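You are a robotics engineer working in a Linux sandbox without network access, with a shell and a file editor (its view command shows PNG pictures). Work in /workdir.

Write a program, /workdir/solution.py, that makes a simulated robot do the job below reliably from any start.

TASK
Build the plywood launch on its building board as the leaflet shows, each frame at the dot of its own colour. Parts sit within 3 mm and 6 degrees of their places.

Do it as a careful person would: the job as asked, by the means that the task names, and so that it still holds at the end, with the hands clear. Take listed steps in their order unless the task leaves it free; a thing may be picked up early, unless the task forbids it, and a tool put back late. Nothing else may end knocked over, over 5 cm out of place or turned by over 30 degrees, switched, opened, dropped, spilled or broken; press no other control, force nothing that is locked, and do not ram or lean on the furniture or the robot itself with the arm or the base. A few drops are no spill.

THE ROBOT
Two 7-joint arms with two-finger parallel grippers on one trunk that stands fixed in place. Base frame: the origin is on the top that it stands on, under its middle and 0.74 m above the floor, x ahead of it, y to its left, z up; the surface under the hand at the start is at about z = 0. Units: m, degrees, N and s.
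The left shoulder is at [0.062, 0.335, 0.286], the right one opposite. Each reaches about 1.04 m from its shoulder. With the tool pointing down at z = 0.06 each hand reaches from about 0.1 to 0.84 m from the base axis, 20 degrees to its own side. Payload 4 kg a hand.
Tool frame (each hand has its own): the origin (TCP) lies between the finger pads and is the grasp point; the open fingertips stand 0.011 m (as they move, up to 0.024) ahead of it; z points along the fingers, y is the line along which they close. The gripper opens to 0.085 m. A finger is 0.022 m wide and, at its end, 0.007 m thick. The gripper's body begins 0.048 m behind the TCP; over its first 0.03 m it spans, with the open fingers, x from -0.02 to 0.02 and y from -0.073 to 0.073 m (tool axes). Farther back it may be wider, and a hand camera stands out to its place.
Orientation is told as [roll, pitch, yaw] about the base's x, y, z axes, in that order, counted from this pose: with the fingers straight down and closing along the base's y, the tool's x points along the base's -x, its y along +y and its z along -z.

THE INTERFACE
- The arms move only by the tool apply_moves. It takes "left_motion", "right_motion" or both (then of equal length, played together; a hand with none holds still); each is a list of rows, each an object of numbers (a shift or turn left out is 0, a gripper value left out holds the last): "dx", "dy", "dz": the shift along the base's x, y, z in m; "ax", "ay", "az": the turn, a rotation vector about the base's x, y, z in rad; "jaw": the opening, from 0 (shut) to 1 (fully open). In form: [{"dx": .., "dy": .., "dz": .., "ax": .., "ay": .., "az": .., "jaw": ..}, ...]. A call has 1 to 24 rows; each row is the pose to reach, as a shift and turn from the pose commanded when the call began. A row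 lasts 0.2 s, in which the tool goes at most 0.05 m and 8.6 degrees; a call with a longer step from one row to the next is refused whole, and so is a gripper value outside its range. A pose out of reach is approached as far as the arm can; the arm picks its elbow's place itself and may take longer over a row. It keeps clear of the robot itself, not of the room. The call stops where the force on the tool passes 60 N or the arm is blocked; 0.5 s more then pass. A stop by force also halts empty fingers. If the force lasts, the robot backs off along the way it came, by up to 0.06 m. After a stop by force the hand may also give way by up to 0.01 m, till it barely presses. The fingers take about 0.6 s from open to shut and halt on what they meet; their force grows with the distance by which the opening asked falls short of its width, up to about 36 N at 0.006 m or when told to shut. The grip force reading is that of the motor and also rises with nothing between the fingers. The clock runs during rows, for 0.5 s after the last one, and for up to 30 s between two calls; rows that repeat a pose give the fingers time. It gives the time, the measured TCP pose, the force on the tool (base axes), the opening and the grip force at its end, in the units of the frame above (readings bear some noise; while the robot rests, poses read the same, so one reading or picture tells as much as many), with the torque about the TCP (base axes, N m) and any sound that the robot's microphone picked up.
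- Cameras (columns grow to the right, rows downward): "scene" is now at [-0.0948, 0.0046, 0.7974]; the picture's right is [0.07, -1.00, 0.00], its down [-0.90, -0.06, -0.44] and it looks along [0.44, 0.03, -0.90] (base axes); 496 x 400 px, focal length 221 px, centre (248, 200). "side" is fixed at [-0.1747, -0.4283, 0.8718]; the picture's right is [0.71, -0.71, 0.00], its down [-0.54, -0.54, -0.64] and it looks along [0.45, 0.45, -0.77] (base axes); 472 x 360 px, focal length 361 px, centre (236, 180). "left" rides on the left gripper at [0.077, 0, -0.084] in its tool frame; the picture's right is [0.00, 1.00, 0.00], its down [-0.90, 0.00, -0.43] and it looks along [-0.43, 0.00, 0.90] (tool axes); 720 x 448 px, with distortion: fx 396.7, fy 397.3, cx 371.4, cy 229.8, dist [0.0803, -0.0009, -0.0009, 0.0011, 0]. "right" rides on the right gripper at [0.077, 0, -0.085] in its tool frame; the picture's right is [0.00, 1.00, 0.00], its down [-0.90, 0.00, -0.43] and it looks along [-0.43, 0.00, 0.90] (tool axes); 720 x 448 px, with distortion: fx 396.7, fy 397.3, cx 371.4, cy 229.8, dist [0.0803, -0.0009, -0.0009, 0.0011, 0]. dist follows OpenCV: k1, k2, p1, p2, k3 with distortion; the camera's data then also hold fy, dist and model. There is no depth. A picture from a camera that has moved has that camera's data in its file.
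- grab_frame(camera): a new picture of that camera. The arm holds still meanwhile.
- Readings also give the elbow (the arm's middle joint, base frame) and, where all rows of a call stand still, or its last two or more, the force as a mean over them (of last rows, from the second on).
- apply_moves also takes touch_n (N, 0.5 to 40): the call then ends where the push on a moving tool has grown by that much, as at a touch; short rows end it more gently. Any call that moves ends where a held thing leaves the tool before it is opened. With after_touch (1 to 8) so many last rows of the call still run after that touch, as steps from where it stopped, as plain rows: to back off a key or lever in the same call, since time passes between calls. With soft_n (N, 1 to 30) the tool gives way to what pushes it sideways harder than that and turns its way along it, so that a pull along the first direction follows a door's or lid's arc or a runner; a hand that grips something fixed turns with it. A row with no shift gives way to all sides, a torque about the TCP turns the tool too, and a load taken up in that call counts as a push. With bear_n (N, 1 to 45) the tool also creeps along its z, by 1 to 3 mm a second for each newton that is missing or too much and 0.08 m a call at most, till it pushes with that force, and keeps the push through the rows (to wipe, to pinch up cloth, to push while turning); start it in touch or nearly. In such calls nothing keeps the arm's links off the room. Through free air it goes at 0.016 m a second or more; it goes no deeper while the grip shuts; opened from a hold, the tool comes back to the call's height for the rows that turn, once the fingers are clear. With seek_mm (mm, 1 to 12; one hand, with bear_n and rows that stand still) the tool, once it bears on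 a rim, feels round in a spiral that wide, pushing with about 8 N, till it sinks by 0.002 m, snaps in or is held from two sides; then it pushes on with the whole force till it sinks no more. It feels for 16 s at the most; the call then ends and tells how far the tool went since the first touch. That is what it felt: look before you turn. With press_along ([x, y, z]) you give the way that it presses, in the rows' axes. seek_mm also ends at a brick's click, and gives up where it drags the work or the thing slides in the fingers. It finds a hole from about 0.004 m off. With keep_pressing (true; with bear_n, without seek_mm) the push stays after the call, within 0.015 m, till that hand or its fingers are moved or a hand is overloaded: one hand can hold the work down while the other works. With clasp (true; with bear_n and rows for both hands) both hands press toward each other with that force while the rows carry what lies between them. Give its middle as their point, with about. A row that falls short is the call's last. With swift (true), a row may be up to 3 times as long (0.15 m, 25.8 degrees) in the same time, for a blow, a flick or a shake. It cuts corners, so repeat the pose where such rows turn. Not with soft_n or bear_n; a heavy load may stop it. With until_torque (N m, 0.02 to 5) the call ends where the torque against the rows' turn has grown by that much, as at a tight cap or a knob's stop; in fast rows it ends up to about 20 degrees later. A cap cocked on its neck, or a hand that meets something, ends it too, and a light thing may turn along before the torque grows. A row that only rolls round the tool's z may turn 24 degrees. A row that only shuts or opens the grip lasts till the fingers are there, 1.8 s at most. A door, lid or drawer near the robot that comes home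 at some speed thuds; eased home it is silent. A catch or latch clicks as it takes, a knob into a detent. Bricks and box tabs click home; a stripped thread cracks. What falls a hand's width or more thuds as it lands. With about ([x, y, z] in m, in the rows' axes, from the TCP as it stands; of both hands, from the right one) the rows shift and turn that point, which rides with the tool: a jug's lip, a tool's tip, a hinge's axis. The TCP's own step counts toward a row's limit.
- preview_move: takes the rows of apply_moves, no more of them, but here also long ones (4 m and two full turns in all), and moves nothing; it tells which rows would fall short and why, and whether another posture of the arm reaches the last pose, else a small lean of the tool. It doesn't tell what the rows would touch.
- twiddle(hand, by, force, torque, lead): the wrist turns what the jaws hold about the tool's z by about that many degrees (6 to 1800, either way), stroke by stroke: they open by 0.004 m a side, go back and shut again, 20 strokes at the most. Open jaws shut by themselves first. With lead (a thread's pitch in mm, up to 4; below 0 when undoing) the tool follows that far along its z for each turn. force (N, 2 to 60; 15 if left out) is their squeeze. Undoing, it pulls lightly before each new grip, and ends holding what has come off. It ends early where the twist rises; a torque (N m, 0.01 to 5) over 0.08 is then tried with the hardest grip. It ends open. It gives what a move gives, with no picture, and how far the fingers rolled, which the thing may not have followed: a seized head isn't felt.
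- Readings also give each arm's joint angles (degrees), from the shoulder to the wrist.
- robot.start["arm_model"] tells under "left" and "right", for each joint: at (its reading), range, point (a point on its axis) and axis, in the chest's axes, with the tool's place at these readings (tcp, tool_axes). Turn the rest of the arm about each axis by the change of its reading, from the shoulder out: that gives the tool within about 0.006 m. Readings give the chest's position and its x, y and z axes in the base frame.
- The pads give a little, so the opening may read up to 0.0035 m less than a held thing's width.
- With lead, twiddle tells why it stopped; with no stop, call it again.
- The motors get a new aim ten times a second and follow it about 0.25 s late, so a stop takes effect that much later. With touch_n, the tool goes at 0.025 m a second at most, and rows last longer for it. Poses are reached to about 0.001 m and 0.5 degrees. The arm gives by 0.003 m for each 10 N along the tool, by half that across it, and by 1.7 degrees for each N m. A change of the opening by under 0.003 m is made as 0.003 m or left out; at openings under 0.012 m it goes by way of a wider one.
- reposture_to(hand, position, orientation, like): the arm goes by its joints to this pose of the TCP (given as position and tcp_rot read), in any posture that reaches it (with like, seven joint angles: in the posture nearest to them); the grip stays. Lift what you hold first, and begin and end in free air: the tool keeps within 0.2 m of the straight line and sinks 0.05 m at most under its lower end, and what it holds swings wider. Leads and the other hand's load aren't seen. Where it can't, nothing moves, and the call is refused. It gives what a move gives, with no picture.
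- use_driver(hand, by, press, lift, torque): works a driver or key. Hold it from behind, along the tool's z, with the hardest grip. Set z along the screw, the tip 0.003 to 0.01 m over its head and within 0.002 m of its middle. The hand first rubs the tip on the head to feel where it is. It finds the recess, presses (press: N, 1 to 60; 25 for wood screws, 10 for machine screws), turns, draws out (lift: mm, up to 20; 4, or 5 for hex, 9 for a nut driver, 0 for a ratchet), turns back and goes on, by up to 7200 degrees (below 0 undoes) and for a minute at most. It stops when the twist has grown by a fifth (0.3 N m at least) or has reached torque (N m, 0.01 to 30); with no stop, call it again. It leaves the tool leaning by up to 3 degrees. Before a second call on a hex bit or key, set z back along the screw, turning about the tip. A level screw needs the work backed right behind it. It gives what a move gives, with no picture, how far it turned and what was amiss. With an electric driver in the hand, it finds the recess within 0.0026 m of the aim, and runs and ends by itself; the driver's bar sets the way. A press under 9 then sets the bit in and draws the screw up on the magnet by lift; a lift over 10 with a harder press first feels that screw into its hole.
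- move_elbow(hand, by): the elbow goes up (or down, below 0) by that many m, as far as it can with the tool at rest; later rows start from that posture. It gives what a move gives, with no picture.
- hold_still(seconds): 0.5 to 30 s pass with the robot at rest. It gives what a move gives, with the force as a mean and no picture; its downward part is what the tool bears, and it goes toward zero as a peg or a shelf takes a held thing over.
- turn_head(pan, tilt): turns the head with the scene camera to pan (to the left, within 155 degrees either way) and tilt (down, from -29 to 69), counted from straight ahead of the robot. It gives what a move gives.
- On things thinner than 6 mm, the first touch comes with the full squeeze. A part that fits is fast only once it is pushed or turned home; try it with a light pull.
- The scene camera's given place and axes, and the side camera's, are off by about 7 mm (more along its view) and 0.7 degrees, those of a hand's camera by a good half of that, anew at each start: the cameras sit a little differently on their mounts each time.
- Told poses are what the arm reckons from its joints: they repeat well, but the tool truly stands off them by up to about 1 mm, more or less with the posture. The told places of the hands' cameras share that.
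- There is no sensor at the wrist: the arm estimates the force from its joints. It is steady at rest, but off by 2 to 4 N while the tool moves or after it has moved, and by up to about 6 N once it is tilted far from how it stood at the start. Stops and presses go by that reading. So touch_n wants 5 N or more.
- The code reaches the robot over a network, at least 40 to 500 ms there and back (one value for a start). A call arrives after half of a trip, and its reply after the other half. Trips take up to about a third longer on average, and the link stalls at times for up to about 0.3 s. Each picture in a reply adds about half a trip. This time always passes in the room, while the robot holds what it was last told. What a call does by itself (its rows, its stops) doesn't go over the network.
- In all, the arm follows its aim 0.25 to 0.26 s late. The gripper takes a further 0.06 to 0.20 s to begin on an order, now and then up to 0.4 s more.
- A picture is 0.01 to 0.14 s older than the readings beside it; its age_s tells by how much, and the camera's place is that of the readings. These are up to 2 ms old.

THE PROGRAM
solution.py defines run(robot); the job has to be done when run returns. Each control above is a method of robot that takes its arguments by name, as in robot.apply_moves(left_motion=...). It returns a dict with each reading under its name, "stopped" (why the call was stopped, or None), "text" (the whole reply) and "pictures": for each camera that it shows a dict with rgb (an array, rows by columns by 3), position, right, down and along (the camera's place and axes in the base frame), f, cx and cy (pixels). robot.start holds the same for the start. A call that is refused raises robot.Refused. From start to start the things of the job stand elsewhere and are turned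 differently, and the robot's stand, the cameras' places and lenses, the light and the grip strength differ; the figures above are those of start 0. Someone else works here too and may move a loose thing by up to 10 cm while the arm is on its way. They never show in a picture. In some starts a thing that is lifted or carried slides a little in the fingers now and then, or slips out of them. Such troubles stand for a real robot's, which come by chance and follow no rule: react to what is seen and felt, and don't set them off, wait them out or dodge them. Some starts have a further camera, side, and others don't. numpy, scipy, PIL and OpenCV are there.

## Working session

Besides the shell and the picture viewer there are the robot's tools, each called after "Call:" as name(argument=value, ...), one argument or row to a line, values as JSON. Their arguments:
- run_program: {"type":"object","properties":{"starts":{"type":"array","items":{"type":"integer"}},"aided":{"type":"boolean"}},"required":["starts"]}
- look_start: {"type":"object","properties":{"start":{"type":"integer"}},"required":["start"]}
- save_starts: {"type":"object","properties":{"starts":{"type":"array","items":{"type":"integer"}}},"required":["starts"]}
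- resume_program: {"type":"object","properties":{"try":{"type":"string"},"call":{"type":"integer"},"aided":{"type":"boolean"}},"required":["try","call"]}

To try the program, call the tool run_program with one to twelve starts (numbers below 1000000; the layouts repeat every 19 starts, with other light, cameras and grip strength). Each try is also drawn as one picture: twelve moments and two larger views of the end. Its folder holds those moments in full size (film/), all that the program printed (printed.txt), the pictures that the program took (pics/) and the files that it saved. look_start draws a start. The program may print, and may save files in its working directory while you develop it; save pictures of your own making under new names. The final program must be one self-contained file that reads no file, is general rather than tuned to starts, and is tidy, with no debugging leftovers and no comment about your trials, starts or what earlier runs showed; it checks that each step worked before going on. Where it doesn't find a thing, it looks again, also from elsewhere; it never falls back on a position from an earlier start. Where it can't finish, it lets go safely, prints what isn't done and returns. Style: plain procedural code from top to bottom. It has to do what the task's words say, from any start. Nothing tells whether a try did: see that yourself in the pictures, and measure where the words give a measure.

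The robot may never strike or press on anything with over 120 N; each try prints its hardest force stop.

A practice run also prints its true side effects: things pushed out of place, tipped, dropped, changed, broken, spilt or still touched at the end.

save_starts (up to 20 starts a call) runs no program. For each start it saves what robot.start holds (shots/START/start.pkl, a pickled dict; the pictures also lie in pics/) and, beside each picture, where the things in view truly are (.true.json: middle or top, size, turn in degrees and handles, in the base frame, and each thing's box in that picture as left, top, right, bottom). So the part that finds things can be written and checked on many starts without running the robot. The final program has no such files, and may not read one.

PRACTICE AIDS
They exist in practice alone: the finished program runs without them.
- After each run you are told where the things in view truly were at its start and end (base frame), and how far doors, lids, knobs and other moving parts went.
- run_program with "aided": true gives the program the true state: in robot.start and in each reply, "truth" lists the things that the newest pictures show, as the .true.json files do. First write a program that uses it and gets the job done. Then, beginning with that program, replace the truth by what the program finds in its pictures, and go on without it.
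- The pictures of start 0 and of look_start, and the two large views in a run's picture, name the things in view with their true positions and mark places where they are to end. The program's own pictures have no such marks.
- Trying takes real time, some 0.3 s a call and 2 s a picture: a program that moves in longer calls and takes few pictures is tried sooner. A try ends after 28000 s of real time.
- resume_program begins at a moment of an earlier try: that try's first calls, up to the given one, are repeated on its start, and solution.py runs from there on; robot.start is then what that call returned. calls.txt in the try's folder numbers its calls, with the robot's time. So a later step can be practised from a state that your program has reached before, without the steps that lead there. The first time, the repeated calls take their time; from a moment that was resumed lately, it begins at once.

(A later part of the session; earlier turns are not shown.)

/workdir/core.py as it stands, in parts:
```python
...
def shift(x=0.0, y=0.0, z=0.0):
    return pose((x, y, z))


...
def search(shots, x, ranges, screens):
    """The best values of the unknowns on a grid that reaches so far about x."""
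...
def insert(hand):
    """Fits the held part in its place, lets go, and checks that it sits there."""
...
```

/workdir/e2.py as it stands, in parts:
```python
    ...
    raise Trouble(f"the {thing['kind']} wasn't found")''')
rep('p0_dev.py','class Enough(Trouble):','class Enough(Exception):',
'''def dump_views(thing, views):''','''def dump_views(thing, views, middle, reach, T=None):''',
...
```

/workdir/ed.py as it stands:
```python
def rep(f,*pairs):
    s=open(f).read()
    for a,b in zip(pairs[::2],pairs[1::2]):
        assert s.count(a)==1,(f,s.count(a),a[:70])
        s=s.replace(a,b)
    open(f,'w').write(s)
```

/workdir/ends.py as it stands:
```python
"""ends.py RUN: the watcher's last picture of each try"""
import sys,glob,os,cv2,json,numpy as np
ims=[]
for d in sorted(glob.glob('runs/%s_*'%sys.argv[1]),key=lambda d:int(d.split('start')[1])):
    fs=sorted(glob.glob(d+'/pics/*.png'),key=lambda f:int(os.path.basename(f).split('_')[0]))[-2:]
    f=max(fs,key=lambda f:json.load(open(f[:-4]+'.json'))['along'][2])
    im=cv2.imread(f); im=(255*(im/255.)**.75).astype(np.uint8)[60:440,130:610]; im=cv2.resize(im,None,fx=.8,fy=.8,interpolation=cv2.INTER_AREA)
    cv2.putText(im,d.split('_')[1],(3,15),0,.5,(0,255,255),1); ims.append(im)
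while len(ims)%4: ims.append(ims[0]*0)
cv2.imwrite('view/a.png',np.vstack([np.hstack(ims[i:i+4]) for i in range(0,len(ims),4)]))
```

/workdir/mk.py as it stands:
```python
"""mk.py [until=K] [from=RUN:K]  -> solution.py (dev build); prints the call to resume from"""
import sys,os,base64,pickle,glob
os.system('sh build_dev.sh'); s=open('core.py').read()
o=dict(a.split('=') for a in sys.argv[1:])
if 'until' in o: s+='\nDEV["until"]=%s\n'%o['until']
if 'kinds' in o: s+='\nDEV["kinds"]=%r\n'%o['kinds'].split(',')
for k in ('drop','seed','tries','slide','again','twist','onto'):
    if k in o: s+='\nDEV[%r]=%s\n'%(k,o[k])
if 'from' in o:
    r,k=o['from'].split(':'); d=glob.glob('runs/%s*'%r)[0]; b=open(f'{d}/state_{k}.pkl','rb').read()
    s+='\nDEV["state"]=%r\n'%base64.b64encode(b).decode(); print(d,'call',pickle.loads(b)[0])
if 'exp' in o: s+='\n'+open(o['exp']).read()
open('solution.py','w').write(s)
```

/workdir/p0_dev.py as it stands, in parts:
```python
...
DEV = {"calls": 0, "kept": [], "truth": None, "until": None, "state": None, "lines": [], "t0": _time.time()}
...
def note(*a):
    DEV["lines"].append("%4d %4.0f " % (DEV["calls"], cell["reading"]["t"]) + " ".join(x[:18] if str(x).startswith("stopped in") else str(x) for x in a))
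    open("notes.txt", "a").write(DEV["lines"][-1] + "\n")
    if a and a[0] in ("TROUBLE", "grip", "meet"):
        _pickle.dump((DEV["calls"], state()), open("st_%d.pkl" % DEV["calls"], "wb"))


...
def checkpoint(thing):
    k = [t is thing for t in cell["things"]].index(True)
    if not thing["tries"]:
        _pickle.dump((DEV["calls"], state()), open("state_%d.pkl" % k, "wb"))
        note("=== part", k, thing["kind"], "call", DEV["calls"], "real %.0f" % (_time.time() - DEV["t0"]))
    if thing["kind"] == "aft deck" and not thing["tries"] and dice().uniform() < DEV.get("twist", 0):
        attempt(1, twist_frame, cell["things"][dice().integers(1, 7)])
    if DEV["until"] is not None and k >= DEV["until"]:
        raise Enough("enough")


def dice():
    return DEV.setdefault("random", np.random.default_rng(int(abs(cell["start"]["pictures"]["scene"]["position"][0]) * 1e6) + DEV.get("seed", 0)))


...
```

View /workdir/view/a.png

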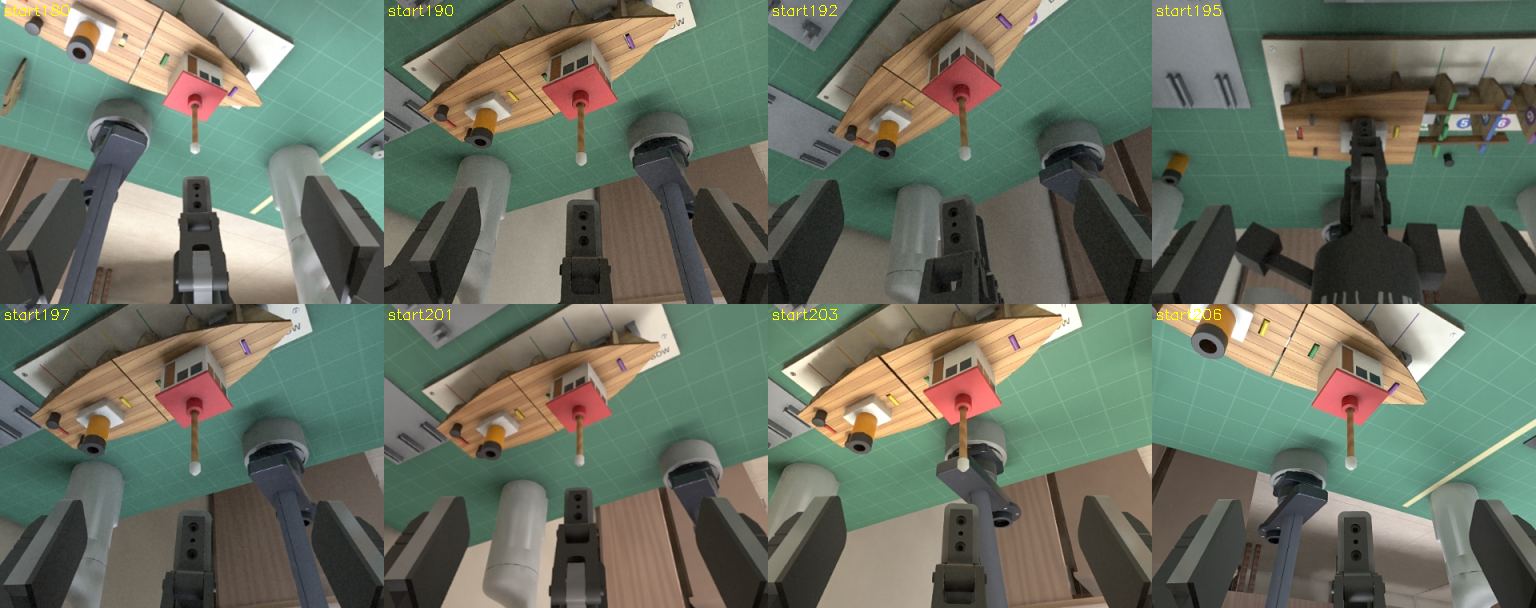

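```bash
cd /workdir && cat > t40.py <<'EOF'
import glob,re,numpy as np
rows=[]
for f in sorted(glob.glob('runs/02[2-8]*/notes.txt')+glob.glob('runs/03*/notes.txt')):
    prev='';kind='';fallen=False
    for l in open(f):
        m=re.search(r'=== part \d+ ([a-z ]+) call',l)
        if m: kind=m.group(1); fallen=False
        if 'TROUBLE' in l: fallen=True
        m=re.search(r'  held \[(.*?)\] ([\d.]+)',l)
        if m and not fallen:
            v=np.array(m.group(1).split(),float)
            rows.append((max(np.hypot(v[0],v[2]),abs(v[4])/20),f[5:17],l.split()[0],kind,'hover' if ' watch' in prev else 'low',v,m.group(2)))
        if '  view' not in l and 'twist' not in l: prev=l
rows.sort(key=lambda r:-r[0]); print(len(rows))
for r in rows[:26]: print(*r[1:])
EOF
python3 t40.py
```

```text
1675
030_start190 473 saddle low [  2.3  -0.7  -3.8  -1.2 147.8  -4.1] 0.79
030_start190 476 saddle low [  -2.9    0.7    4.   -10.1 -147.5    5.3] 0.78
028_start171 44 keel hover [  0.3  -0.3   6.5 -11.3 -30.7  -0.9] 0.9
027_start159 116 orange frame hover [-0.8 -1.5  6.4 -4.6 -7.8  7. ] 0.82
024_start96/ 808 stringer hover [-4.  -0.   4.7 -1.8 11.2  0. ] 0.73
024_start95/ 1036 wheelhouse hover [ 0.5  1.9  5.7  2.6 -9.6 -2.6] 0.81
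030_start190 327 blue frame hover [ 1.   0.7  5.6  2.9 -2.1  3.3] 0.83
024_start97/ 981 stringer hover [ -1.9   0.4   5.2 -10.2  11.7  -3.8] 0.96
025_start138 364 stringer hover [-4.5 -0.1  3.1 -2.1 16.9  0.7] 0.82
027_start159 464 stringer hover [ -1.1   1.   -5.2  -2.7 -12.2  -1.7] 0.8
025_start130 400 stringer hover [  5.3   0.3   0.4  -0.5 -14.5   4. ] 0.85
030_start195 667 aft deck hover [  0.6  -0.1   5.1  -3.3 -35.5   1.4] 0.81
025_start131 470 stringer hover [-0.1  0.1  4.7 -0.1 -5.  -1.1] 0.74
025_start125 392 saddle low [ 0.2  1.3  1.1  1.2 93.6  9.1] 0.7
025_start134 472 stringer hover [-3.5  0.7  3.  11.9  9.9  3.6] 0.86
030_start203 1321 funnel hover [ 1.5 -0.9 -4.3 -2.8 -5.1  0.3] 0.73
025_start129 442 stringer hover [ -2.1   0.2   3.9  19.4 -12.8  -1.9] 0.93
030_start197 50 keel low [  0.2   0.4   4.3  -3.1 -16.5   0.9] 0.83
025_start128 605 funnel hover [  0.8  -0.4  -4.1  -2.2 -16.    1.7] 0.72
025_start125 562 aft deck hover [ -0.1   0.3   4.1  -1.  -40.3  -0.2] 0.7
027_start161 401 stringer hover [  2.5   0.3  -3.1   7.1 -33.5  -0.5] 0.88
025_start131 476 stringer low [-3.9  0.1  0.2  4.8 -2.4  1. ] 0.8
025_start140 423 stringer hover [ -1.6   0.1   3.3  -3.6 -11.3   2.8] 0.9
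025_start130 685 bollard hover [-2.4 -0.2  2.6 -1.2 52.9 -0.3] 0.76
025_start125 516 stringer hover [ -0.5  -0.6   3.5 -12.   27.4  -2.7] 0.86
025_start129 353 saddle hover [ 2.   0.4 -2.9 -1.  24.4 -1.7] 0.75
```

```bash
cd /workdir && cat > /tmp/e.py <<'EOF'
import sys; sys.path.insert(0,'/workdir')
from ed import rep
rep('p0_dev.py','''    if DEV["until"] is not None and''','''    if thing["kind"] == "stringer" and not thing["tries"] and thing["pose"] is not None and dice().uniform() < DEV.get("nudge", 0):
        d = dice().choice([-1, 1]) * dice().uniform(0.005, 0.02)
        thing["pose"] = thing["pose"] @ shift(d)
        note("FORCED wrong estimate %.1f" % (d * 1e3))
    if DEV["until"] is not None and''')
rep('mk.py',"'twist','onto')","'twist','onto','nudge')")
EOF
python3 /tmp/e.py; mkdir -p old/c13 && cp p*.py old/c13/ && python3 mk.py drop=0.27 onto=0.5 tries=9 seed=5 nudge=0.7
```

```text
(no output)
```

Call:
run_program(
  starts=[195,210,212,213,215,217,222,227],
)

```text
start 195: the program ran to its end; ended at 3427 s after 1499 calls; force stops 0; side effects: none; picture: runs/031_start195/film.png
truly, at the start (base frame, m): plywood keel middle [0.495, -0.083, 0.035], turned -90.0 degrees; red dot frame middle [0.285, 0.255, 0.039], turned -90.0 degrees; orange dot frame middle [0.415, 0.15, 0.035], turned -90.0 degrees; yellow dot frame middle [0.415, 0.203, 0.039], turned -90.0 degrees; green dot frame middle [0.285, 0.15, 0.039], turned -90.0 degrees; blue dot frame middle [0.415, 0.255, 0.035], turned -90.0 degrees; purple dot frame middle [0.285, 0.203, 0.039], turned -90.0 degrees; ballast saddle middle [0.151, -0.083, 0.011], turned -27.0 degrees; ballast saddle middle [0.47, 0.316, 0.011], turned 9.0 degrees; deck stringer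 middle [0.405, -0.08, 0.015], turned -90.0 degrees; deck stringer middle [0.533, -0.077, 0.008], turned 86.0 degrees; aft deck middle [0.405, -0.354, 0.016], turned -90.0 degrees; fore deck middle [0.592, -0.413, 0.009], turned -126.0 degrees; wheelhouse middle [0.304, -0.314, 0.022], turned -149.0 degrees; wheelhouse roof middle [0.241, -0.423, 0.012], turned 63.0 degrees; ship funnel middle [0.154, 0.253, 0.021], turned 47.0 degrees
truly, at the end (base frame, m): plywood keel middle [0.29, -0.083, 0.043], turned -90.0 degrees; red dot frame middle [0.29, 0.055, 0.046], turned 90.0 degrees; orange dot frame middle [0.29, 0.005, 0.043], turned -90.0 degrees; yellow dot frame middle [0.29, -0.045, 0.047], turned -90.0 degrees; green dot frame middle [0.29, -0.095, 0.046], turned -90.0 degrees; blue dot frame middle [0.29, -0.145, 0.043], turned -89.0 degrees; purple dot frame middle [0.291, -0.192, 0.046], turned -90.0 degrees; ballast saddle middle [0.29, -0.02, 0.045], turned 91.0 degrees; deck stringer middle [0.312, -0.044, 0.066], turned 90.0 degrees; deck stringer middle [0.268, -0.046, 0.066], turned 90.0 degrees; aft deck middle [0.29, 0.001, 0.09], turned -90.0 degrees; fore deck middle [0.291, -0.155, 0.083], turned -90.0 degrees; wheelhouse middle [0.292, -0.137, 0.1], turned -90.0 degrees; wheelhouse roof middle [0.292, -0.136, 0.127], turned -90.0 degrees; ship funnel middle [0.29, -0.01, 0.113], turned 48.0 degrees; deck bollard middle [0.266, 0.04, 0.086], turned 130.0 degrees
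the keel slipped out of the fingers
the orange frame slipped out of the fingers
the green frame slipped out of the fingers
the purple frame slipped out of the fingers
the purple frame slipped out of the fingers
the saddle slipped out of the fingers
the saddle slipped out of the fingers
the saddle lay badly, so room was made about it
the stringer slipped out of the fingers
the stringer slipped out of the fingers
the stringer didn't go home
the fore deck slipped out of the fingers
the bollard slipped out of the fingers
the mast slipped out of the fingers
The launch is built.
t 3426.9 calls 1499 real 3331

start 210: the program ran to its end; ended at 3642 s after 1554 calls; force stops 0; side effects: none; picture: runs/031_start210/film.png
truly, at the start (base frame, m): plywood keel middle [0.495, 0.117, 0.035], turned -90.0 degrees; red dot frame middle [0.285, 0.455, 0.039], turned -90.0 degrees; orange dot frame middle [0.415, 0.35, 0.035], turned -90.0 degrees; yellow dot frame middle [0.415, 0.403, 0.039], turned -90.0 degrees; green dot frame middle [0.285, 0.35, 0.039], turned -90.0 degrees; blue dot frame middle [0.415, 0.455, 0.035], turned -90.0 degrees; purple dot frame middle [0.285, 0.403, 0.039], turned -90.0 degrees; ballast saddle middle [0.181, 0.248, 0.011], turned 81.0 degrees; ballast saddle middle [0.537, 0.155, 0.011], turned 6.0 degrees; deck stringer middle [0.272, 0.015, 0.015], turned 167.0 degrees; deck stringer middle [0.258, 0.168, 0.015], turned -167.0 degrees; aft deck middle [0.428, -0.137, 0.016], turned -112.0 degrees; fore deck middle [0.633, -0.14, 0.009], turned 22.0 degrees; wheelhouse middle [0.245, -0.106, 0.022], turned 59.0 degrees; wheelhouse roof middle [0.154, -0.205, 0.012], turned -140.0 degrees; ship funnel middle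 [0.492, 0.406, 0.021], turned 90.0 degrees
truly, at the end (base frame, m): plywood keel middle [0.29, 0.117, 0.043], turned -90.0 degrees; red dot frame middle [0.29, 0.255, 0.046], turned 93.0 degrees; orange dot frame middle [0.29, 0.205, 0.043], turned 90.0 degrees; yellow dot frame middle [0.29, 0.155, 0.047], turned -90.0 degrees; green dot frame middle [0.29, 0.105, 0.046], turned 90.0 degrees; blue dot frame middle [0.29, 0.055, 0.043], turned -90.0 degrees; purple dot frame middle [0.29, 0.008, 0.046], turned 90.0 degrees; ballast saddle middle [0.29, 0.181, 0.045], turned -90.0 degrees; ballast saddle middle [0.29, 0.13, 0.045], turned 90.0 degrees; deck stringer middle [0.268, 0.155, 0.066], turned -90.0 degrees; deck stringer middle [0.312, 0.156, 0.066], turned -90.0 degrees; aft deck middle [0.291, 0.201, 0.09], turned -90.0 degrees; fore deck middle [0.29, 0.045, 0.083], turned -90.0 degrees; wheelhouse middle [0.29, 0.063, 0.1], turned -90.0 degrees; wheelhouse roof middle [0.29, 0.063, 0.127], turned -90.0 degrees; ship funnel middle [0.291, 0.191, 0.113], turned 32.0 degrees
the keel slipped out of the fingers
the keel doesn't seem to sit in its place
the red frame slipped out of the fingers
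the orange frame slipped out of the fingers
the purple frame slipped out of the fingers
the purple frame didn't go home
the saddle slipped out of the fingers
the saddle slipped out of the fingers
the stringer slipped out of the fingers
the stringer slipped out of the fingers
the stringer slipped out of the fingers
the wheelhouse slipped out of the fingers
the bollard slipped out of the fingers
the other hand has no place to watch from
The launch is built.
t 3642.0 calls 1554 real 3392

start 212: the program ran to its end; ended at 2751 s after 1197 calls; force stops 0; side effects: none; picture: runs/031_start212/film.png
truly, at the start (base frame, m): plywood keel middle [0.495, -0.083, 0.035], turned -90.0 degrees; red dot frame middle [0.285, 0.255, 0.039], turned -90.0 degrees; orange dot frame middle [0.415, 0.15, 0.035], turned -90.0 degrees; yellow dot frame middle [0.415, 0.203, 0.039], turned -90.0 degrees; green dot frame middle [0.285, 0.15, 0.039], turned -90.0 degrees; blue dot frame middle [0.415, 0.255, 0.035], turned -90.0 degrees; purple dot frame middle [0.285, 0.203, 0.039], turned -90.0 degrees; ballast saddle middle [0.157, 0.234, 0.011], turned 47.0 degrees; ballast saddle middle [0.468, 0.31, 0.011], turned 95.0 degrees; deck stringer middle [0.322, -0.183, 0.015], turned 2.0 degrees; deck stringer middle [0.288, -0.074, 0.015], turned -135.0 degrees; aft deck middle [0.399, -0.338, 0.016], turned -84.0 degrees; fore deck middle [0.589, -0.356, 0.009], turned 21.0 degrees; wheelhouse middle [0.097, -0.186, 0.022], turned -25.0 degrees; wheelhouse roof middle [0.209, -0.371, 0.012], turned 3.0 degrees; ship funnel middle [0.392, -0.234, 0.021], turned -94.0 degrees
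truly, at the end (base frame, m): plywood keel middle [0.29, -0.083, 0.043], turned -90.0 degrees; red dot frame middle [0.29, 0.055, 0.046], turned 90.0 degrees; orange dot frame middle [0.29, 0.005, 0.043], turned 90.0 degrees; yellow dot frame middle [0.29, -0.045, 0.047], turned 90.0 degrees; green dot frame middle [0.29, -0.095, 0.046], turned 90.0 degrees; blue dot frame middle [0.29, -0.145, 0.043], turned 90.0 degrees; purple dot frame middle [0.29, -0.192, 0.046], turned 90.0 degrees; ballast saddle middle [0.29, -0.02, 0.045], turned -90.0 degrees; ballast saddle middle [0.29, -0.07, 0.045], turned -90.0 degrees; deck stringer middle [0.312, -0.045, 0.066], turned 90.0 degrees; deck stringer middle [0.268, -0.045, 0.066], turned -90.0 degrees; aft deck middle [0.291, 0.001, 0.09], turned -90.0 degrees; fore deck middle [0.29, -0.155, 0.083], turned -90.0 degrees; wheelhouse middle [0.291, -0.137, 0.1], turned -90.0 degrees; wheelhouse roof middle [0.29, -0.137, 0.127], turned 90.0 degrees; ship funnel middle [0.292, -0.01, 0.113], turned -2.0 degrees
the keel slipped out of the fingers
the keel slipped out of the fingers
the saddle slipped out of the fingers
the saddle isn't where it was
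the stringer lay badly, so room was made about it
the stringer slipped out of the fingers
the roof slipped out of the fingers
The launch is built.
t 2750.9 calls 1197 real 2746

start 213: the program ran to its end; ended at 3417 s after 1324 calls; force stops 0; side effects: none; picture: runs/031_start213/film.png
truly, at the start (base frame, m): plywood keel middle [0.495, -0.033, 0.035], turned -90.0 degrees; red dot frame middle [0.285, 0.305, 0.039], turned -90.0 degrees; orange dot frame middle [0.415, 0.2, 0.035], turned -90.0 degrees; yellow dot frame middle [0.415, 0.253, 0.039], turned -90.0 degrees; green dot frame middle [0.285, 0.2, 0.039], turned -90.0 degrees; blue dot frame middle [0.415, 0.305, 0.035], turned -90.0 degrees; purple dot frame middle [0.285, 0.253, 0.039], turned -90.0 degrees; ballast saddle middle [0.492, 0.335, 0.011], turned 43.0 degrees; ballast saddle middle [0.418, 0.125, 0.011], turned 32.0 degrees; deck stringer middle [0.303, 0.008, 0.015], turned -165.0 degrees; deck stringer middle [0.45, -0.03, 0.015], turned -90.0 degrees; aft deck middle [0.43, -0.307, 0.016], turned -88.0 degrees; fore deck middle [0.612, -0.253, 0.009], turned -161.0 degrees; wheelhouse middle [0.261, -0.282, 0.022], turned 165.0 degrees; wheelhouse roof middle [0.15, -0.101, 0.012], turned 72.0 degrees; ship funnel middle [0.279, 0.387, 0.021], turned 112.0 degrees
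truly, at the end (base frame, m): plywood keel middle [0.29, -0.033, 0.043], turned -90.0 degrees; red dot frame middle [0.29, 0.105, 0.046], turned 90.0 degrees; orange dot frame middle [0.29, 0.055, 0.043], turned 91.0 degrees; yellow dot frame middle [0.29, 0.005, 0.047], turned 91.0 degrees; green dot frame middle [0.29, -0.045, 0.046], turned -89.0 degrees; blue dot frame middle [0.29, -0.095, 0.043], turned 90.0 degrees; purple dot frame middle [0.29, -0.142, 0.046], turned 90.0 degrees; ballast saddle middle [0.29, 0.029, 0.045], turned -91.0 degrees; ballast saddle middle [0.29, -0.02, 0.045], turned 90.0 degrees; deck stringer middle [0.268, 0.005, 0.066], turned -90.0 degrees; deck stringer middle [0.312, 0.005, 0.066], turned -90.0 degrees; aft deck middle [0.29, 0.05, 0.09], turned -90.0 degrees; fore deck middle [0.291, -0.105, 0.083], turned -90.0 degrees; wheelhouse middle [0.29, -0.087, 0.1], turned -90.0 degrees; wheelhouse roof middle [0.291, -0.087, 0.127], turned 90.0 degrees; ship funnel middle [0.29, 0.04, 0.113], turned -157.0 degrees
the red frame slipped out of the fingers
the green frame slipped out of the fingers
the fingers missed the green frame
the stringer slipped out of the fingers
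the stringer slipped out of the fingers
the aft deck slipped out of the fingers
the wheelhouse slipped out of the fingers
the bollard slipped out of the fingers
the bollard isn't where it was
the bollard slipped out of the fingers
the mast isn't where it was
the mast isn't where it was
the mast isn't where it was
the mast lay badly, so room was made about it
The launch is built.
t 3417.0 calls 1324 real 3149

start 215: the program ran to its end; ended at 3905 s after 1641 calls; force stops 0; side effects: none; picture: runs/031_start215/film.png
truly, at the start (base frame, m): plywood keel middle [0.445, 0.067, 0.035], turned -90.0 degrees; red dot frame middle [0.235, 0.405, 0.039], turned -90.0 degrees; orange dot frame middle [0.365, 0.3, 0.035], turned -90.0 degrees; yellow dot frame middle [0.365, 0.353, 0.039], turned -90.0 degrees; green dot frame middle [0.235, 0.3, 0.039], turned -90.0 degrees; blue dot frame middle [0.365, 0.405, 0.035], turned -90.0 degrees; purple dot frame middle [0.235, 0.353, 0.039], turned -90.0 degrees; ballast saddle middle [0.465, 0.475, 0.011], turned -143.0 degrees; ballast saddle middle [0.355, 0.501, 0.011], turned -148.0 degrees; deck stringer middle [0.378, 0.267, 0.01], turned -7.0 degrees; deck stringer middle [0.174, -0.048, 0.014], turned 136.0 degrees; aft deck middle [0.355, -0.205, 0.016], turned -90.0 degrees; fore deck middle [0.499, -0.245, 0.009], turned -104.0 degrees; wheelhouse middle [0.222, -0.198, 0.022], turned 94.0 degrees; wheelhouse roof middle [0.043, -0.201, 0.012], turned 73.0 degrees; ship funnel middle [0.123, 0.128, 0.021], turned 180.0 degrees
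truly, at the end (base frame, m): plywood keel middle [0.24, 0.067, 0.043], turned -90.0 degrees; red dot frame middle [0.24, 0.205, 0.046], turned 90.0 degrees; orange dot frame middle [0.24, 0.154, 0.043], turned 90.0 degrees; yellow dot frame middle [0.24, 0.104, 0.047], turned -90.0 degrees; green dot frame middle [0.24, 0.054, 0.046], turned 91.0 degrees; blue dot frame middle [0.24, 0.004, 0.043], turned -90.0 degrees; purple dot frame middle [0.24, -0.043, 0.046], turned 90.0 degrees; ballast saddle middle [0.24, 0.131, 0.045], turned 90.0 degrees; ballast saddle middle [0.24, 0.079, 0.045], turned 90.0 degrees; deck stringer middle [0.262, 0.103, 0.066], turned -90.0 degrees; deck stringer middle [0.218, 0.104, 0.066], turned 90.0 degrees; aft deck middle [0.24, 0.15, 0.09], turned -90.0 degrees; fore deck middle [0.24, -0.006, 0.083], turned -91.0 degrees; wheelhouse middle [0.24, 0.013, 0.1], turned -91.0 degrees; wheelhouse roof middle [0.241, 0.013, 0.127], turned 89.0 degrees; ship funnel middle [0.24, 0.14, 0.113], turned 120.0 degrees
the red frame slipped out of the fingers
the orange frame slipped out of the fingers
the purple frame slipped out of the fingers
the purple frame slipped out of the fingers
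the purple frame lay badly, so room was made about it
the right arm has no clear way
the stringer didn't go home
the stringer slipped out of the fingers
the aft deck slipped out of the fingers
the fingers missed the aft deck
a frame under the aft deck stands askew
a frame under the fore deck stands askew
the roof slipped out of the fingers
the bollard slipped out of the fingers
the bollard needs another grip
The launch is built.
t 3905.2 calls 1641 real 3609

start 217: the program ran to its end; ended at 2799 s after 1325 calls; force stops 0; side effects: none; picture: runs/031_start217/film.png
truly, at the start (base frame, m): plywood keel middle [0.445, -0.133, 0.035], turned -90.0 degrees; red dot frame middle [0.235, 0.205, 0.039], turned -90.0 degrees; orange dot frame middle [0.365, 0.1, 0.035], turned -90.0 degrees; yellow dot frame middle [0.365, 0.153, 0.039], turned -90.0 degrees; green dot frame middle [0.235, 0.1, 0.039], turned -90.0 degrees; blue dot frame middle [0.365, 0.205, 0.035], turned -90.0 degrees; purple dot frame middle [0.235, 0.153, 0.039], turned -90.0 degrees; ballast saddle middle [0.503, 0.204, 0.011], turned 90.0 degrees; ballast saddle middle [0.611, 0.214, 0.011], turned 180.0 degrees; deck stringer middle [0.268, -0.068, 0.015], turned 178.0 degrees; deck stringer middle [0.4, -0.13, 0.015], turned -90.0 degrees; aft deck middle [0.358, -0.422, 0.016], turned -87.0 degrees; fore deck middle [0.546, -0.398, 0.009], turned 75.0 degrees; wheelhouse middle [0.242, -0.376, 0.022], turned -173.0 degrees; wheelhouse roof middle [0.221, -0.464, 0.012], turned -176.0 degrees; ship funnel middle [0.482, -0.052, 0.021], turned -145.0 degrees
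truly, at the end (base frame, m): plywood keel middle [0.24, -0.133, 0.043], turned -90.0 degrees; red dot frame middle [0.24, 0.005, 0.046], turned 90.0 degrees; orange dot frame middle [0.24, -0.045, 0.043], turned 90.0 degrees; yellow dot frame middle [0.24, -0.095, 0.047], turned -90.0 degrees; green dot frame middle [0.24, -0.145, 0.046], turned -90.0 degrees; blue dot frame middle [0.24, -0.195, 0.043], turned 90.0 degrees; purple dot frame middle [0.24, -0.242, 0.046], turned 90.0 degrees; ballast saddle middle [0.24, -0.12, 0.045], turned 90.0 degrees; deck stringer middle [0.218, -0.095, 0.066], turned -90.0 degrees; deck stringer middle [0.262, -0.095, 0.066], turned 90.0 degrees; aft deck middle [0.241, -0.05, 0.09], turned -90.0 degrees; fore deck middle [0.241, -0.204, 0.083], turned -90.0 degrees; wheelhouse middle [0.241, -0.185, 0.1], turned -90.0 degrees; wheelhouse roof middle [0.241, -0.185, 0.127], turned -90.0 degrees; ship funnel middle [0.242, -0.061, 0.113], turned 164.0 degrees; deck bollard middle [0.265, -0.011, 0.086], turned -89.0 degrees
the yellow frame slipped out of the fingers
the saddle slipped out of the fingers
the saddle needs another grip
the saddle slipped out of the fingers
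the saddle isn't where it was
the saddle lay badly, so room was made about it
the stringer didn't go home
the funnel slipped out of the fingers
the wheelhouse slipped out of the fingers
the roof slipped out of the fingers
the mast slipped out of the fingers
The launch is built.
t 2799.0 calls 1325 real 2838

start 222: the program ran to its end; ended at 3502 s after 1593 calls; force stops 0; side effects: none; picture: runs/031_start222/film.png
truly, at the start (base frame, m): plywood keel middle [0.395, -0.033, 0.035], turned -90.0 degrees; red dot frame middle [0.185, 0.305, 0.039], turned -90.0 degrees; orange dot frame middle [0.315, 0.2, 0.035], turned -90.0 degrees; yellow dot frame middle [0.315, 0.253, 0.039], turned -90.0 degrees; green dot frame middle [0.185, 0.2, 0.039], turned -90.0 degrees; blue dot frame middle [0.315, 0.305, 0.035], turned -90.0 degrees; purple dot frame middle [0.185, 0.253, 0.039], turned -90.0 degrees; ballast saddle middle [0.455, 0.326, 0.011], turned 16.0 degrees; ballast saddle middle [0.22, 0.39, 0.011], turned 74.0 degrees; deck stringer middle [0.174, -0.085, 0.015], turned 159.0 degrees; deck stringer middle [0.222, 0.049, 0.015], turned 161.0 degrees; aft deck middle [0.304, -0.355, 0.016], turned -173.0 degrees; fore deck middle [0.502, -0.318, 0.009], turned -139.0 degrees; wheelhouse middle [0.18, -0.296, 0.022], turned -72.0 degrees; wheelhouse roof middle [0.032, -0.171, 0.012], turned -175.0 degrees; ship funnel middle [0.329, 0.121, 0.021], turned 96.0 degrees
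truly, at the end (base frame, m): plywood keel middle [0.19, -0.033, 0.043], turned -90.0 degrees; red dot frame middle [0.19, 0.105, 0.046], turned -89.0 degrees; orange dot frame middle [0.19, 0.055, 0.043], turned -90.0 degrees; yellow dot frame middle [0.19, 0.005, 0.047], turned -90.0 degrees; green dot frame middle [0.19, -0.045, 0.046], turned 90.0 degrees; blue dot frame middle [0.19, -0.095, 0.043], turned -90.0 degrees; purple dot frame middle [0.19, -0.142, 0.046], turned 92.0 degrees; ballast saddle middle [0.19, 0.029, 0.045], turned 90.0 degrees; ballast saddle middle [0.19, -0.02, 0.045], turned -89.0 degrees; deck stringer middle [0.212, 0.004, 0.066], turned 90.0 degrees; deck stringer middle [0.168, 0.004, 0.066], turned -90.0 degrees; aft deck middle [0.19, 0.051, 0.09], turned -89.0 degrees; fore deck middle [0.19, -0.104, 0.083], turned -90.0 degrees; wheelhouse middle [0.19, -0.086, 0.1], turned -90.0 degrees; wheelhouse roof middle [0.19, -0.086, 0.127], turned 90.0 degrees; ship funnel middle [0.19, 0.04, 0.113], turned -23.0 degrees
the orange frame slipped out of the fingers
the orange frame slipped out of the fingers
the blue frame slipped out of the fingers
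the purple frame slipped out of the fingers
the saddle slipped out of the fingers
the stringer didn't go home
the stringer lay badly, so room was made about it
the aft deck slipped out of the fingers
the fore deck slipped out of the fingers
a frame under the fore deck stands askew
the bollard slipped out of the fingers
the bollard needs another grip
the bollard slipped out of the fingers
The launch is built.
t 3502.1 calls 1593 real 3466

start 227: the program ran to its end; ended at 2245 s after 1100 calls; force stops 0; side effects: none; picture: runs/031_start227/film.png
truly, at the start (base frame, m): plywood keel middle [0.495, -0.083, 0.035], turned -90.0 degrees; red dot frame middle [0.285, 0.255, 0.039], turned -90.0 degrees; orange dot frame middle [0.415, 0.15, 0.035], turned -90.0 degrees; yellow dot frame middle [0.415, 0.203, 0.039], turned -90.0 degrees; green dot frame middle [0.285, 0.15, 0.039], turned -90.0 degrees; blue dot frame middle [0.415, 0.255, 0.035], turned -90.0 degrees; purple dot frame middle [0.285, 0.203, 0.039], turned -90.0 degrees; ballast saddle middle [0.08, 0.052, 0.011], turned -147.0 degrees; ballast saddle middle [0.539, -0.147, 0.011], turned -89.0 degrees; deck stringer middle [0.298, -0.086, 0.015], turned 150.0 degrees; deck stringer middle [0.45, -0.08, 0.015], turned -90.0 degrees; aft deck middle [0.413, -0.387, 0.016], turned 167.0 degrees; fore deck middle [0.63, -0.359, 0.009], turned -16.0 degrees; wheelhouse middle [0.152, -0.173, 0.022], turned -98.0 degrees; wheelhouse roof middle [0.236, -0.466, 0.012], turned 2.0 degrees; ship funnel middle [0.301, 0.11, 0.021], turned -37.0 degrees
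truly, at the end (base frame, m): plywood keel middle [0.29, -0.083, 0.043], turned -90.0 degrees; red dot frame middle [0.29, 0.055, 0.046], turned 90.0 degrees; orange dot frame middle [0.29, 0.005, 0.043], turned 90.0 degrees; yellow dot frame middle [0.29, -0.045, 0.047], turned 90.0 degrees; green dot frame middle [0.29, -0.095, 0.046], turned 90.0 degrees; blue dot frame middle [0.29, -0.145, 0.043], turned 90.0 degrees; purple dot frame middle [0.29, -0.192, 0.046], turned 90.0 degrees; ballast saddle middle [0.29, -0.07, 0.045], turned 89.0 degrees; ballast saddle middle [0.29, -0.02, 0.045], turned -89.0 degrees; deck stringer middle [0.268, -0.045, 0.066], turned -90.0 degrees; deck stringer middle [0.312, -0.045, 0.066], turned -90.0 degrees; aft deck middle [0.291, 0.001, 0.09], turned -90.0 degrees; fore deck middle [0.291, -0.154, 0.083], turned -90.0 degrees; wheelhouse middle [0.291, -0.136, 0.1], turned -90.0 degrees; wheelhouse roof middle [0.291, -0.136, 0.127], turned -90.0 degrees; ship funnel middle [0.291, -0.009, 0.113], turned -67.0 degrees
the keel slipped out of the fingers
the keel slipped out of the fingers
the blue frame slipped out of the fingers
the saddle needs another grip
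the fore deck slipped out of the fingers
the bollard slipped out of the fingers
the bollard has slid out of the other hand's reach
the mast isn't where it was
The launch is built.
t 2245.0 calls 1100 real 2391
```

```bash
cd /workdir; for n in 195 210 212 213 215 217 222 227; do echo "== $n"; awk '/=== part 9 /,/=== part 11 /' runs/031_start$n/notes.txt | grep "FORCED\|  ends \[[-0-9]*\.[0-9] \| gap\|TROUBLE\|done\|grip" | sed 's/ | -\?0.0 -\?0.0 -\?0.0//; s/ cost.*\(\[[^|]*\)|.*/ \1/; s/TROUBLE the//' | awk '{$2=""; printf "%s;", substr($0,1,52)} END{print ""}' | cut -c1-900; done; grep -h "  ends \[[-0-9]*\.[0-9] " runs/031*/notes.txt | awk '{print $NF}' | sort -n | head -8 | tr '\n' ' '; OMP_NUM_THREADS=1 python3 ends.py 031 2>&1 | tail -12
```

```text
== 195
748  FORCED wrong estimate 18.3;748  grip stringer right [-79.1 0.0 33.0;764  stringer slipped out of the fingers;782  grip stringer right cost 1.4 [25.0 0.0 31.0] w ;797  stringer slipped out of the fingers;818  grip stringer right [25.8 -14.4 10.0;858  ends [-0.0 0.0 -0.0] 1.0;875  gap -0.2;879  done stringer [0.8 0.2 -0.3 | -0.3 0.1 -0.1] 0.;880  FORCED wrong estimate -16.9;880  grip stringer right cost 1.0 [-25.0 0.0 31.0] w;897  ends [16.8 0.0 0.0] 1.0;914  gap 8.9;917  ends [-0.0 0.0 -0.0] 0.98;929  gap 8.7;932  ends [-0.0 0.0 0.0] 0.98;944  gap 9.4;947  ends [-0.0 -0.0 0.0] 0.98;959  gap 8.7;960  stringer didn't go home;983  grip stringer right cost 1.0 [25.0 0.0 31.0] w ;1000  ends [0.0 0.0 0.0] 0.98;1012  gap -0.4;1016  done stringer [-0.7 0.4 -0.2 | -0.1 -0.1 0.0] ;
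== 210
921  FORCED wrong estimate 15.2;921  grip stringer left [-25.0 0.0 31.0;934  stringer slipped out of the fingers;957  grip stringer left [-25.0 0.0 31.0;972  stringer slipped out of the fingers;997  grip stringer left cost 0.9 [-25.0 0.0 31.0] w ;1013  stringer slipped out of the fingers;1031  grip stringer left cost 2.2 [-75.0 0.0 31.0] w;1050  ends [0.0 -0.0 0.0] 0.84;1062  gap -0.1;1066  done stringer [-0.1 -0.0 -0.5 | 0.2 -0.0 179.9;1069  grip stringer left cost 1.2 [25.0 0.0 31.0] w ;1088  ends [0.0 -0.0 0.0] 0.98;1100  gap -0.5;1104  done stringer [0.2 0.3 -0.5 | -0.2 -0.1 -179.9;
== 212
623  FORCED wrong estimate 7.8;623  grip stringer right [21.8 -21.4 10.0;665  ends [-10.0 0.0 -0.0] 0.97;682  gap -0.2;686  done stringer [0.4 0.4 -0.2 | 0.4 0.1 -0.1] 0.8;694  stringer lay badly, so room was made about it;725  grip stringer right [-21.8 21.4 10.0;744  stringer slipped out of the fingers;770  grip stringer left [-23.8 0.0 -10.0;828  ends [-0.0 0.0 0.0] 1.0;840  gap -0.4;844  done stringer [-0.4 0.4 -0.2 | -0.3 0.2 -0.1] 0;
== 213
513  FORCED wrong estimate -18.0;513  grip stringer left cost 1.5 [25.0 0.0 31.0] w 4;528  stringer slipped out of the fingers;552  grip stringer left cost 1.0 [25.0 0.0 31.0] w 4;572  ends [0.0 0.0 0.0] 1.0;584  gap -0.1;588  done stringer [0.4 -0.3 -0.2 | 1.4 -0.0 179.8] ;589  FORCED wrong estimate -7.2;589  grip stringer right [-25.0 0.0 31.0;604  stringer slipped out of the fingers;629  grip stringer left [21.8 -21.4 10.0;672  ends [0.0 -0.0 0.0] 1.0;684  gap -0.3;688  done stringer [0.1 -0.0 -0.3 | 0.4 0.0 179.8] 0;
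== 215
712  FORCED wrong estimate 6.4;712  grip stringer left [-25.0 0.0 31.0;733  ends [-8.5 0.0 0.0] 0.9;749  gap -0.3;753  done stringer [0.6 0.0 -0.5 | 0.4 0.3 -180.0] 0;754  FORCED wrong estimate -17.9;754  grip stringer left cost 1.3 [25.0 0.0 31.0] w 4;773  ends [19.9 -0.0 0.0] 0.92;785  gap 8.9;788  ends [0.0 0.0 0.0] 0.98;798  gap 9.0;801  ends [0.0 0.0 0.0] 1.0;813  gap 9.0;816  ends [0.0 0.0 0.0] 0.98;828  gap 9.1;829  stringer didn't go home;836  stringer slipped out of the fingers;869  grip stringer left [-25.0 0.0 31.0;889  ends [0.0 0.0 -0.0] 0.93;901  gap -0.5;905  done stringer [0.4 0.1 -0.4 | 0.3 0.0 0.0] 0.86;
== 217
612  FORCED wrong estimate 9.5;612  grip stringer right cost 1.0 [25.0 0.0 31.0] w ;632  ends [-0.1 0.0 0.0] 0.51;644  gap 0.1;648  done stringer [-0.3 0.2 0.1 | 0.0 0.0 -0.2] 0.8;649  FORCED wrong estimate 19.7;649  grip stringer right [-25.0 0.0 31.0;665  ends [-21.6 0.0 0.0] 0.47;677  gap 6.5;680  ends [0.0 0.0 -0.0] 0.85;692  gap 6.3;695  ends [-0.0 0.0 0.0] 0.97;707  gap 5.0;710  ends [-0.0 0.0 0.0] 0.82;719  gap 4.1;720  stringer didn't go home;736  grip stringer right [25.0 0.0 31.0;753  ends [0.0 0.0 0.0] 0.97;763  gap -0.2;767  done stringer [0.7 0.3 -0.2 | 0.3 0.2 -0.1] 0.7;
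== 222
734  FORCED wrong estimate 13.7;734  grip stringer left cost 1.0 [25.0 0.0 31.0] w 4;753  ends [-16.4 0.0 0.0] 0.95;775  gap 7.5;778  ends [0.0 0.0 0.0] 0.6;790  gap 7.5;793  ends [0.0 -0.0 0.0] 0.65;810  gap 7.7;813  ends [-0.0 -0.0 0.0] 0.65;825  gap 8.3;826  stringer didn't go home;848  grip stringer left [-25.0 0.0 31.0;869  ends [0.0 0.0 0.0] 0.73;881  gap -0.5;885  done stringer [-0.1 0.2 -0.5 | 0.3 -0.1 -0.1] 0;886  FORCED wrong estimate -15.1;893  stringer lay badly, so room was made about it;916  grip stringer left [21.8 -21.4 10.0;962  ends [-0.0 -0.0 0.0] 0.84;974  gap -1.0;978  done stringer [0.5 0.1 -0.6 | -0.3 0.2 -179.9] ;
== 227
546  grip stringer right cost 1.1 [25.0 0.0 31.0] w ;565  ends [-4.3 0.0 0.0] 0.95;577  gap -0.4;581  done stringer [0.1 -0.4 -0.2 | -0.8 -0.1 -0.0] ;582  grip stringer right cost 1.1 [-25.0 0.0 31.0] w;600  ends [-0.0 0.0 0.0] 1.0;612  gap -0.5;616  done stringer [0.0 0.2 -0.2 | -0.5 -0.2 180.0] ;
0.31 0.4 0.47 0.5 0.51 0.51 0.52 0.52 
```

View /workdir/view/a.png

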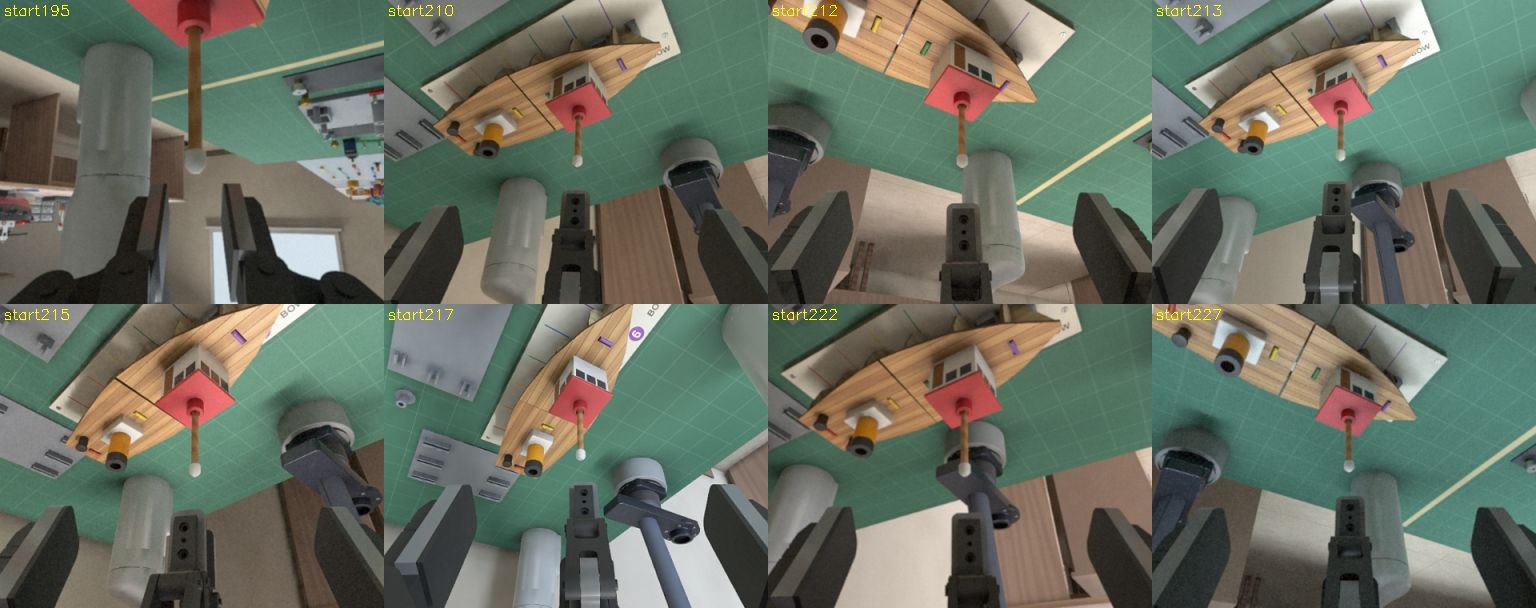

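```bash
cd /workdir && grep -H -B7 -A0 "  ends \[.*\] 0.\(31\|4\)$" runs/031*/notes.txt | grep -v "  view" | cut -c10-170; echo; grep -B8 -A3 "saddle needs another" runs/031_start227/notes.txt | grep -v "  view" | cut -c1-170; echo; grep -B3 -A8 "mast isn't" runs/031_start227/notes.txt runs/030_start192/notes.txt -h | grep -v "  view" | cut -c1-170; grep -h "spot mast" runs/031_start227/notes.txt runs/030_start192/notes.txt
```

```text
start195/notes.txt-1461 3363   held [-0.3  0.3  0.  -0.3 -6.7  1.7] 0.53 321 
start195/notes.txt-1463 3367 down None [-0.4 -0.2 -0.1 | 0.3 0.0 -0.1] [2.4, 6.4, -0.2]
start195/notes.txt-1464 3369 shut 0.006 28.5 [2.5, 5.9, -0.1]
start195/notes.txt-1472 3387 watch [270.7 -20.6 271.0 | -0.0 -30.0 165.0] 5.9
start195/notes.txt-1475 3392   held [-1.4  0.5 -0.1 -5.4 62.3  5.2] 0.71 279 
start195/notes.txt:1475 3392   ends [0.0 0.0 0.0 | 0.0 0.0 0.0] 0.4

start210/notes.txt- 574 1409   held [  0.   -0.    0.7  15.2 -14.7  -1.2] 0.47 230 
start210/notes.txt- 578 1414 down None [0.5 0.2 -0.1 | -0.2 -0.3 -0.1] [-0.2, 2.7, 0.9]
start210/notes.txt- 579 1416 shut 0.0039 25.1 [-2.7, 2.1, 2.4]
start210/notes.txt- 588 1443 watch [174.1 73.1 181.7 | -0.0 -25.0 -44.8] 6.2
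start210/notes.txt- 591 1449   held [ 5.  -0.5  5.3 22.5 70.7 -4. ] 0.4 314 
start210/notes.txt: 591 1449   ends [0.0 0.0 0.0 | 0.0 0.0 0.0] 0.31

 441  993  done purple frame [0.3 0.1 0.2 | 0.4 0.0 0.4] 0.82 
 442  998 === part 7 saddle call 442 real 1002
 442  998 grip saddle right cost 11.7 [0.0 0.0 37.4 | 0.0 0.0 -90.0] w 39.8 55.8
 446 1019 close saddle 0.85 [-0.4 0.7 -0.1 | 0.0 -0.0 -0.7] 
 448 1020 close saddle 0.81 [-0.3 -0.1 0.4 | -0.1 0.0 -0.1] 
 450 1023 down None [-0.1 -0.1 0.0 | -0.0 0.3 0.3] [1.3, -0.9, 0.1]
 451 1024 shut 0.0399 44.1 [0.6, 0.0, 0.0]
 453 1026 TROUBLE the saddle needs another grip
 453 1026 aside saddle [337.5 178.4 -0.0 | 0.0 0.0 90.0]
 458 1045 set down stopped in row 16  [0.4 0.4 -0.2 | 0.1 -0.1 -0.1] [1.0, 0.4, -0.4]
 460 1049 grip saddle right cost 0.5 [0.0 0.0 31.8 | 0.0 0.0 180.0] w 23.8 39.8

1041 2137 grip mast right cost 0.5 [0.0 0.0 86.1 | 0.0 0.0 90.0] w 8.6 24.6
1045 2143 close mast 0.4 [1.2 -1.0 -0.0 | 0.0 0.1 -0.0] 
1047 2145 close mast 0.32 [-0.1 -0.1 -0.0 | 0.0 0.2 -0.0] 
1048 2146 TROUBLE the mast isn't where it was
1061 2180 spot mast 0.46 [-14.4 191.9 4.0 | 0.2 0.2 89.9]
1061 2180 grip mast right cost 0.5 [0.0 0.0 86.1 | 0.0 0.0 120.0] w 8.6 24.6
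1064 2194 close mast 0.5 [-0.4 -1.0 -0.0 | -0.1 0.2 -0.0] 
1066 2195 close mast 0.52 [-0.4 0.1 -0.0 | -0.2 0.3 -0.0] 
1068 2198 down None [0.3 -0.0 0.2 | -0.0 -0.1 -0.0] [-0.5, -1.3, 0.7]
1069 2199 shut 0.0088 43.6 [-0.2, -0.8, 0.8]
1074 2206 watch [127.6 111.7 344.3 | 0.0 -20.0 -60.1] 6.3
--
 950 2018 grip mast left cost 0.4 [0.0 0.0 86.1 | 0.0 0.0 -120.0] w 8.6 24.6
 954 2030 close mast 0.43 [1.1 -1.6 0.0 | 0.0 0.0 -0.0] 
 956 2032 close mast 0.31 [-0.3 -0.5 0.0 | 0.1 0.1 -0.0] 
 957 2034 TROUBLE the mast isn't where it was
 971 2078 spot mast 0.48 [-16.1 193.4 4.2 | -0.3 0.2 90.1]
 971 2078 grip mast left cost 0.4 [0.0 0.0 86.1 | 0.0 0.0 -150.0] w 8.6 24.6
 976 2095 close mast 0.79 [0.9 1.7 -0.0 | 0.1 0.1 0.0] 
 978 2097 close mast 0.81 [0.4 0.1 -0.1 | 0.2 0.1 0.0] 
 980 2100 down None [-0.2 -0.2 -0.3 | 0.1 0.2 -0.3] [0.4, 0.4, 1.0]
 981 2102 shut 0.0088 27.1 [0.5, 0.1, 1.0]
 986 2111 watch [261.8 74.1 302.1 | -0.0 -25.0 -134.9] 6.3
  25   68 spot mast 0.55 [-15.0 190.0 3.7 | 0.1 -0.0 89.9]
1061 2180 spot mast 0.46 [-14.4 191.9 4.0 | 0.2 0.2 89.9]
  26   78 spot mast 0.54 [-14.8 189.6 3.9 | 0.0 0.0 90.1]
 971 2078 spot mast 0.48 [-16.1 193.4 4.2 | -0.3 0.2 90.1]
```

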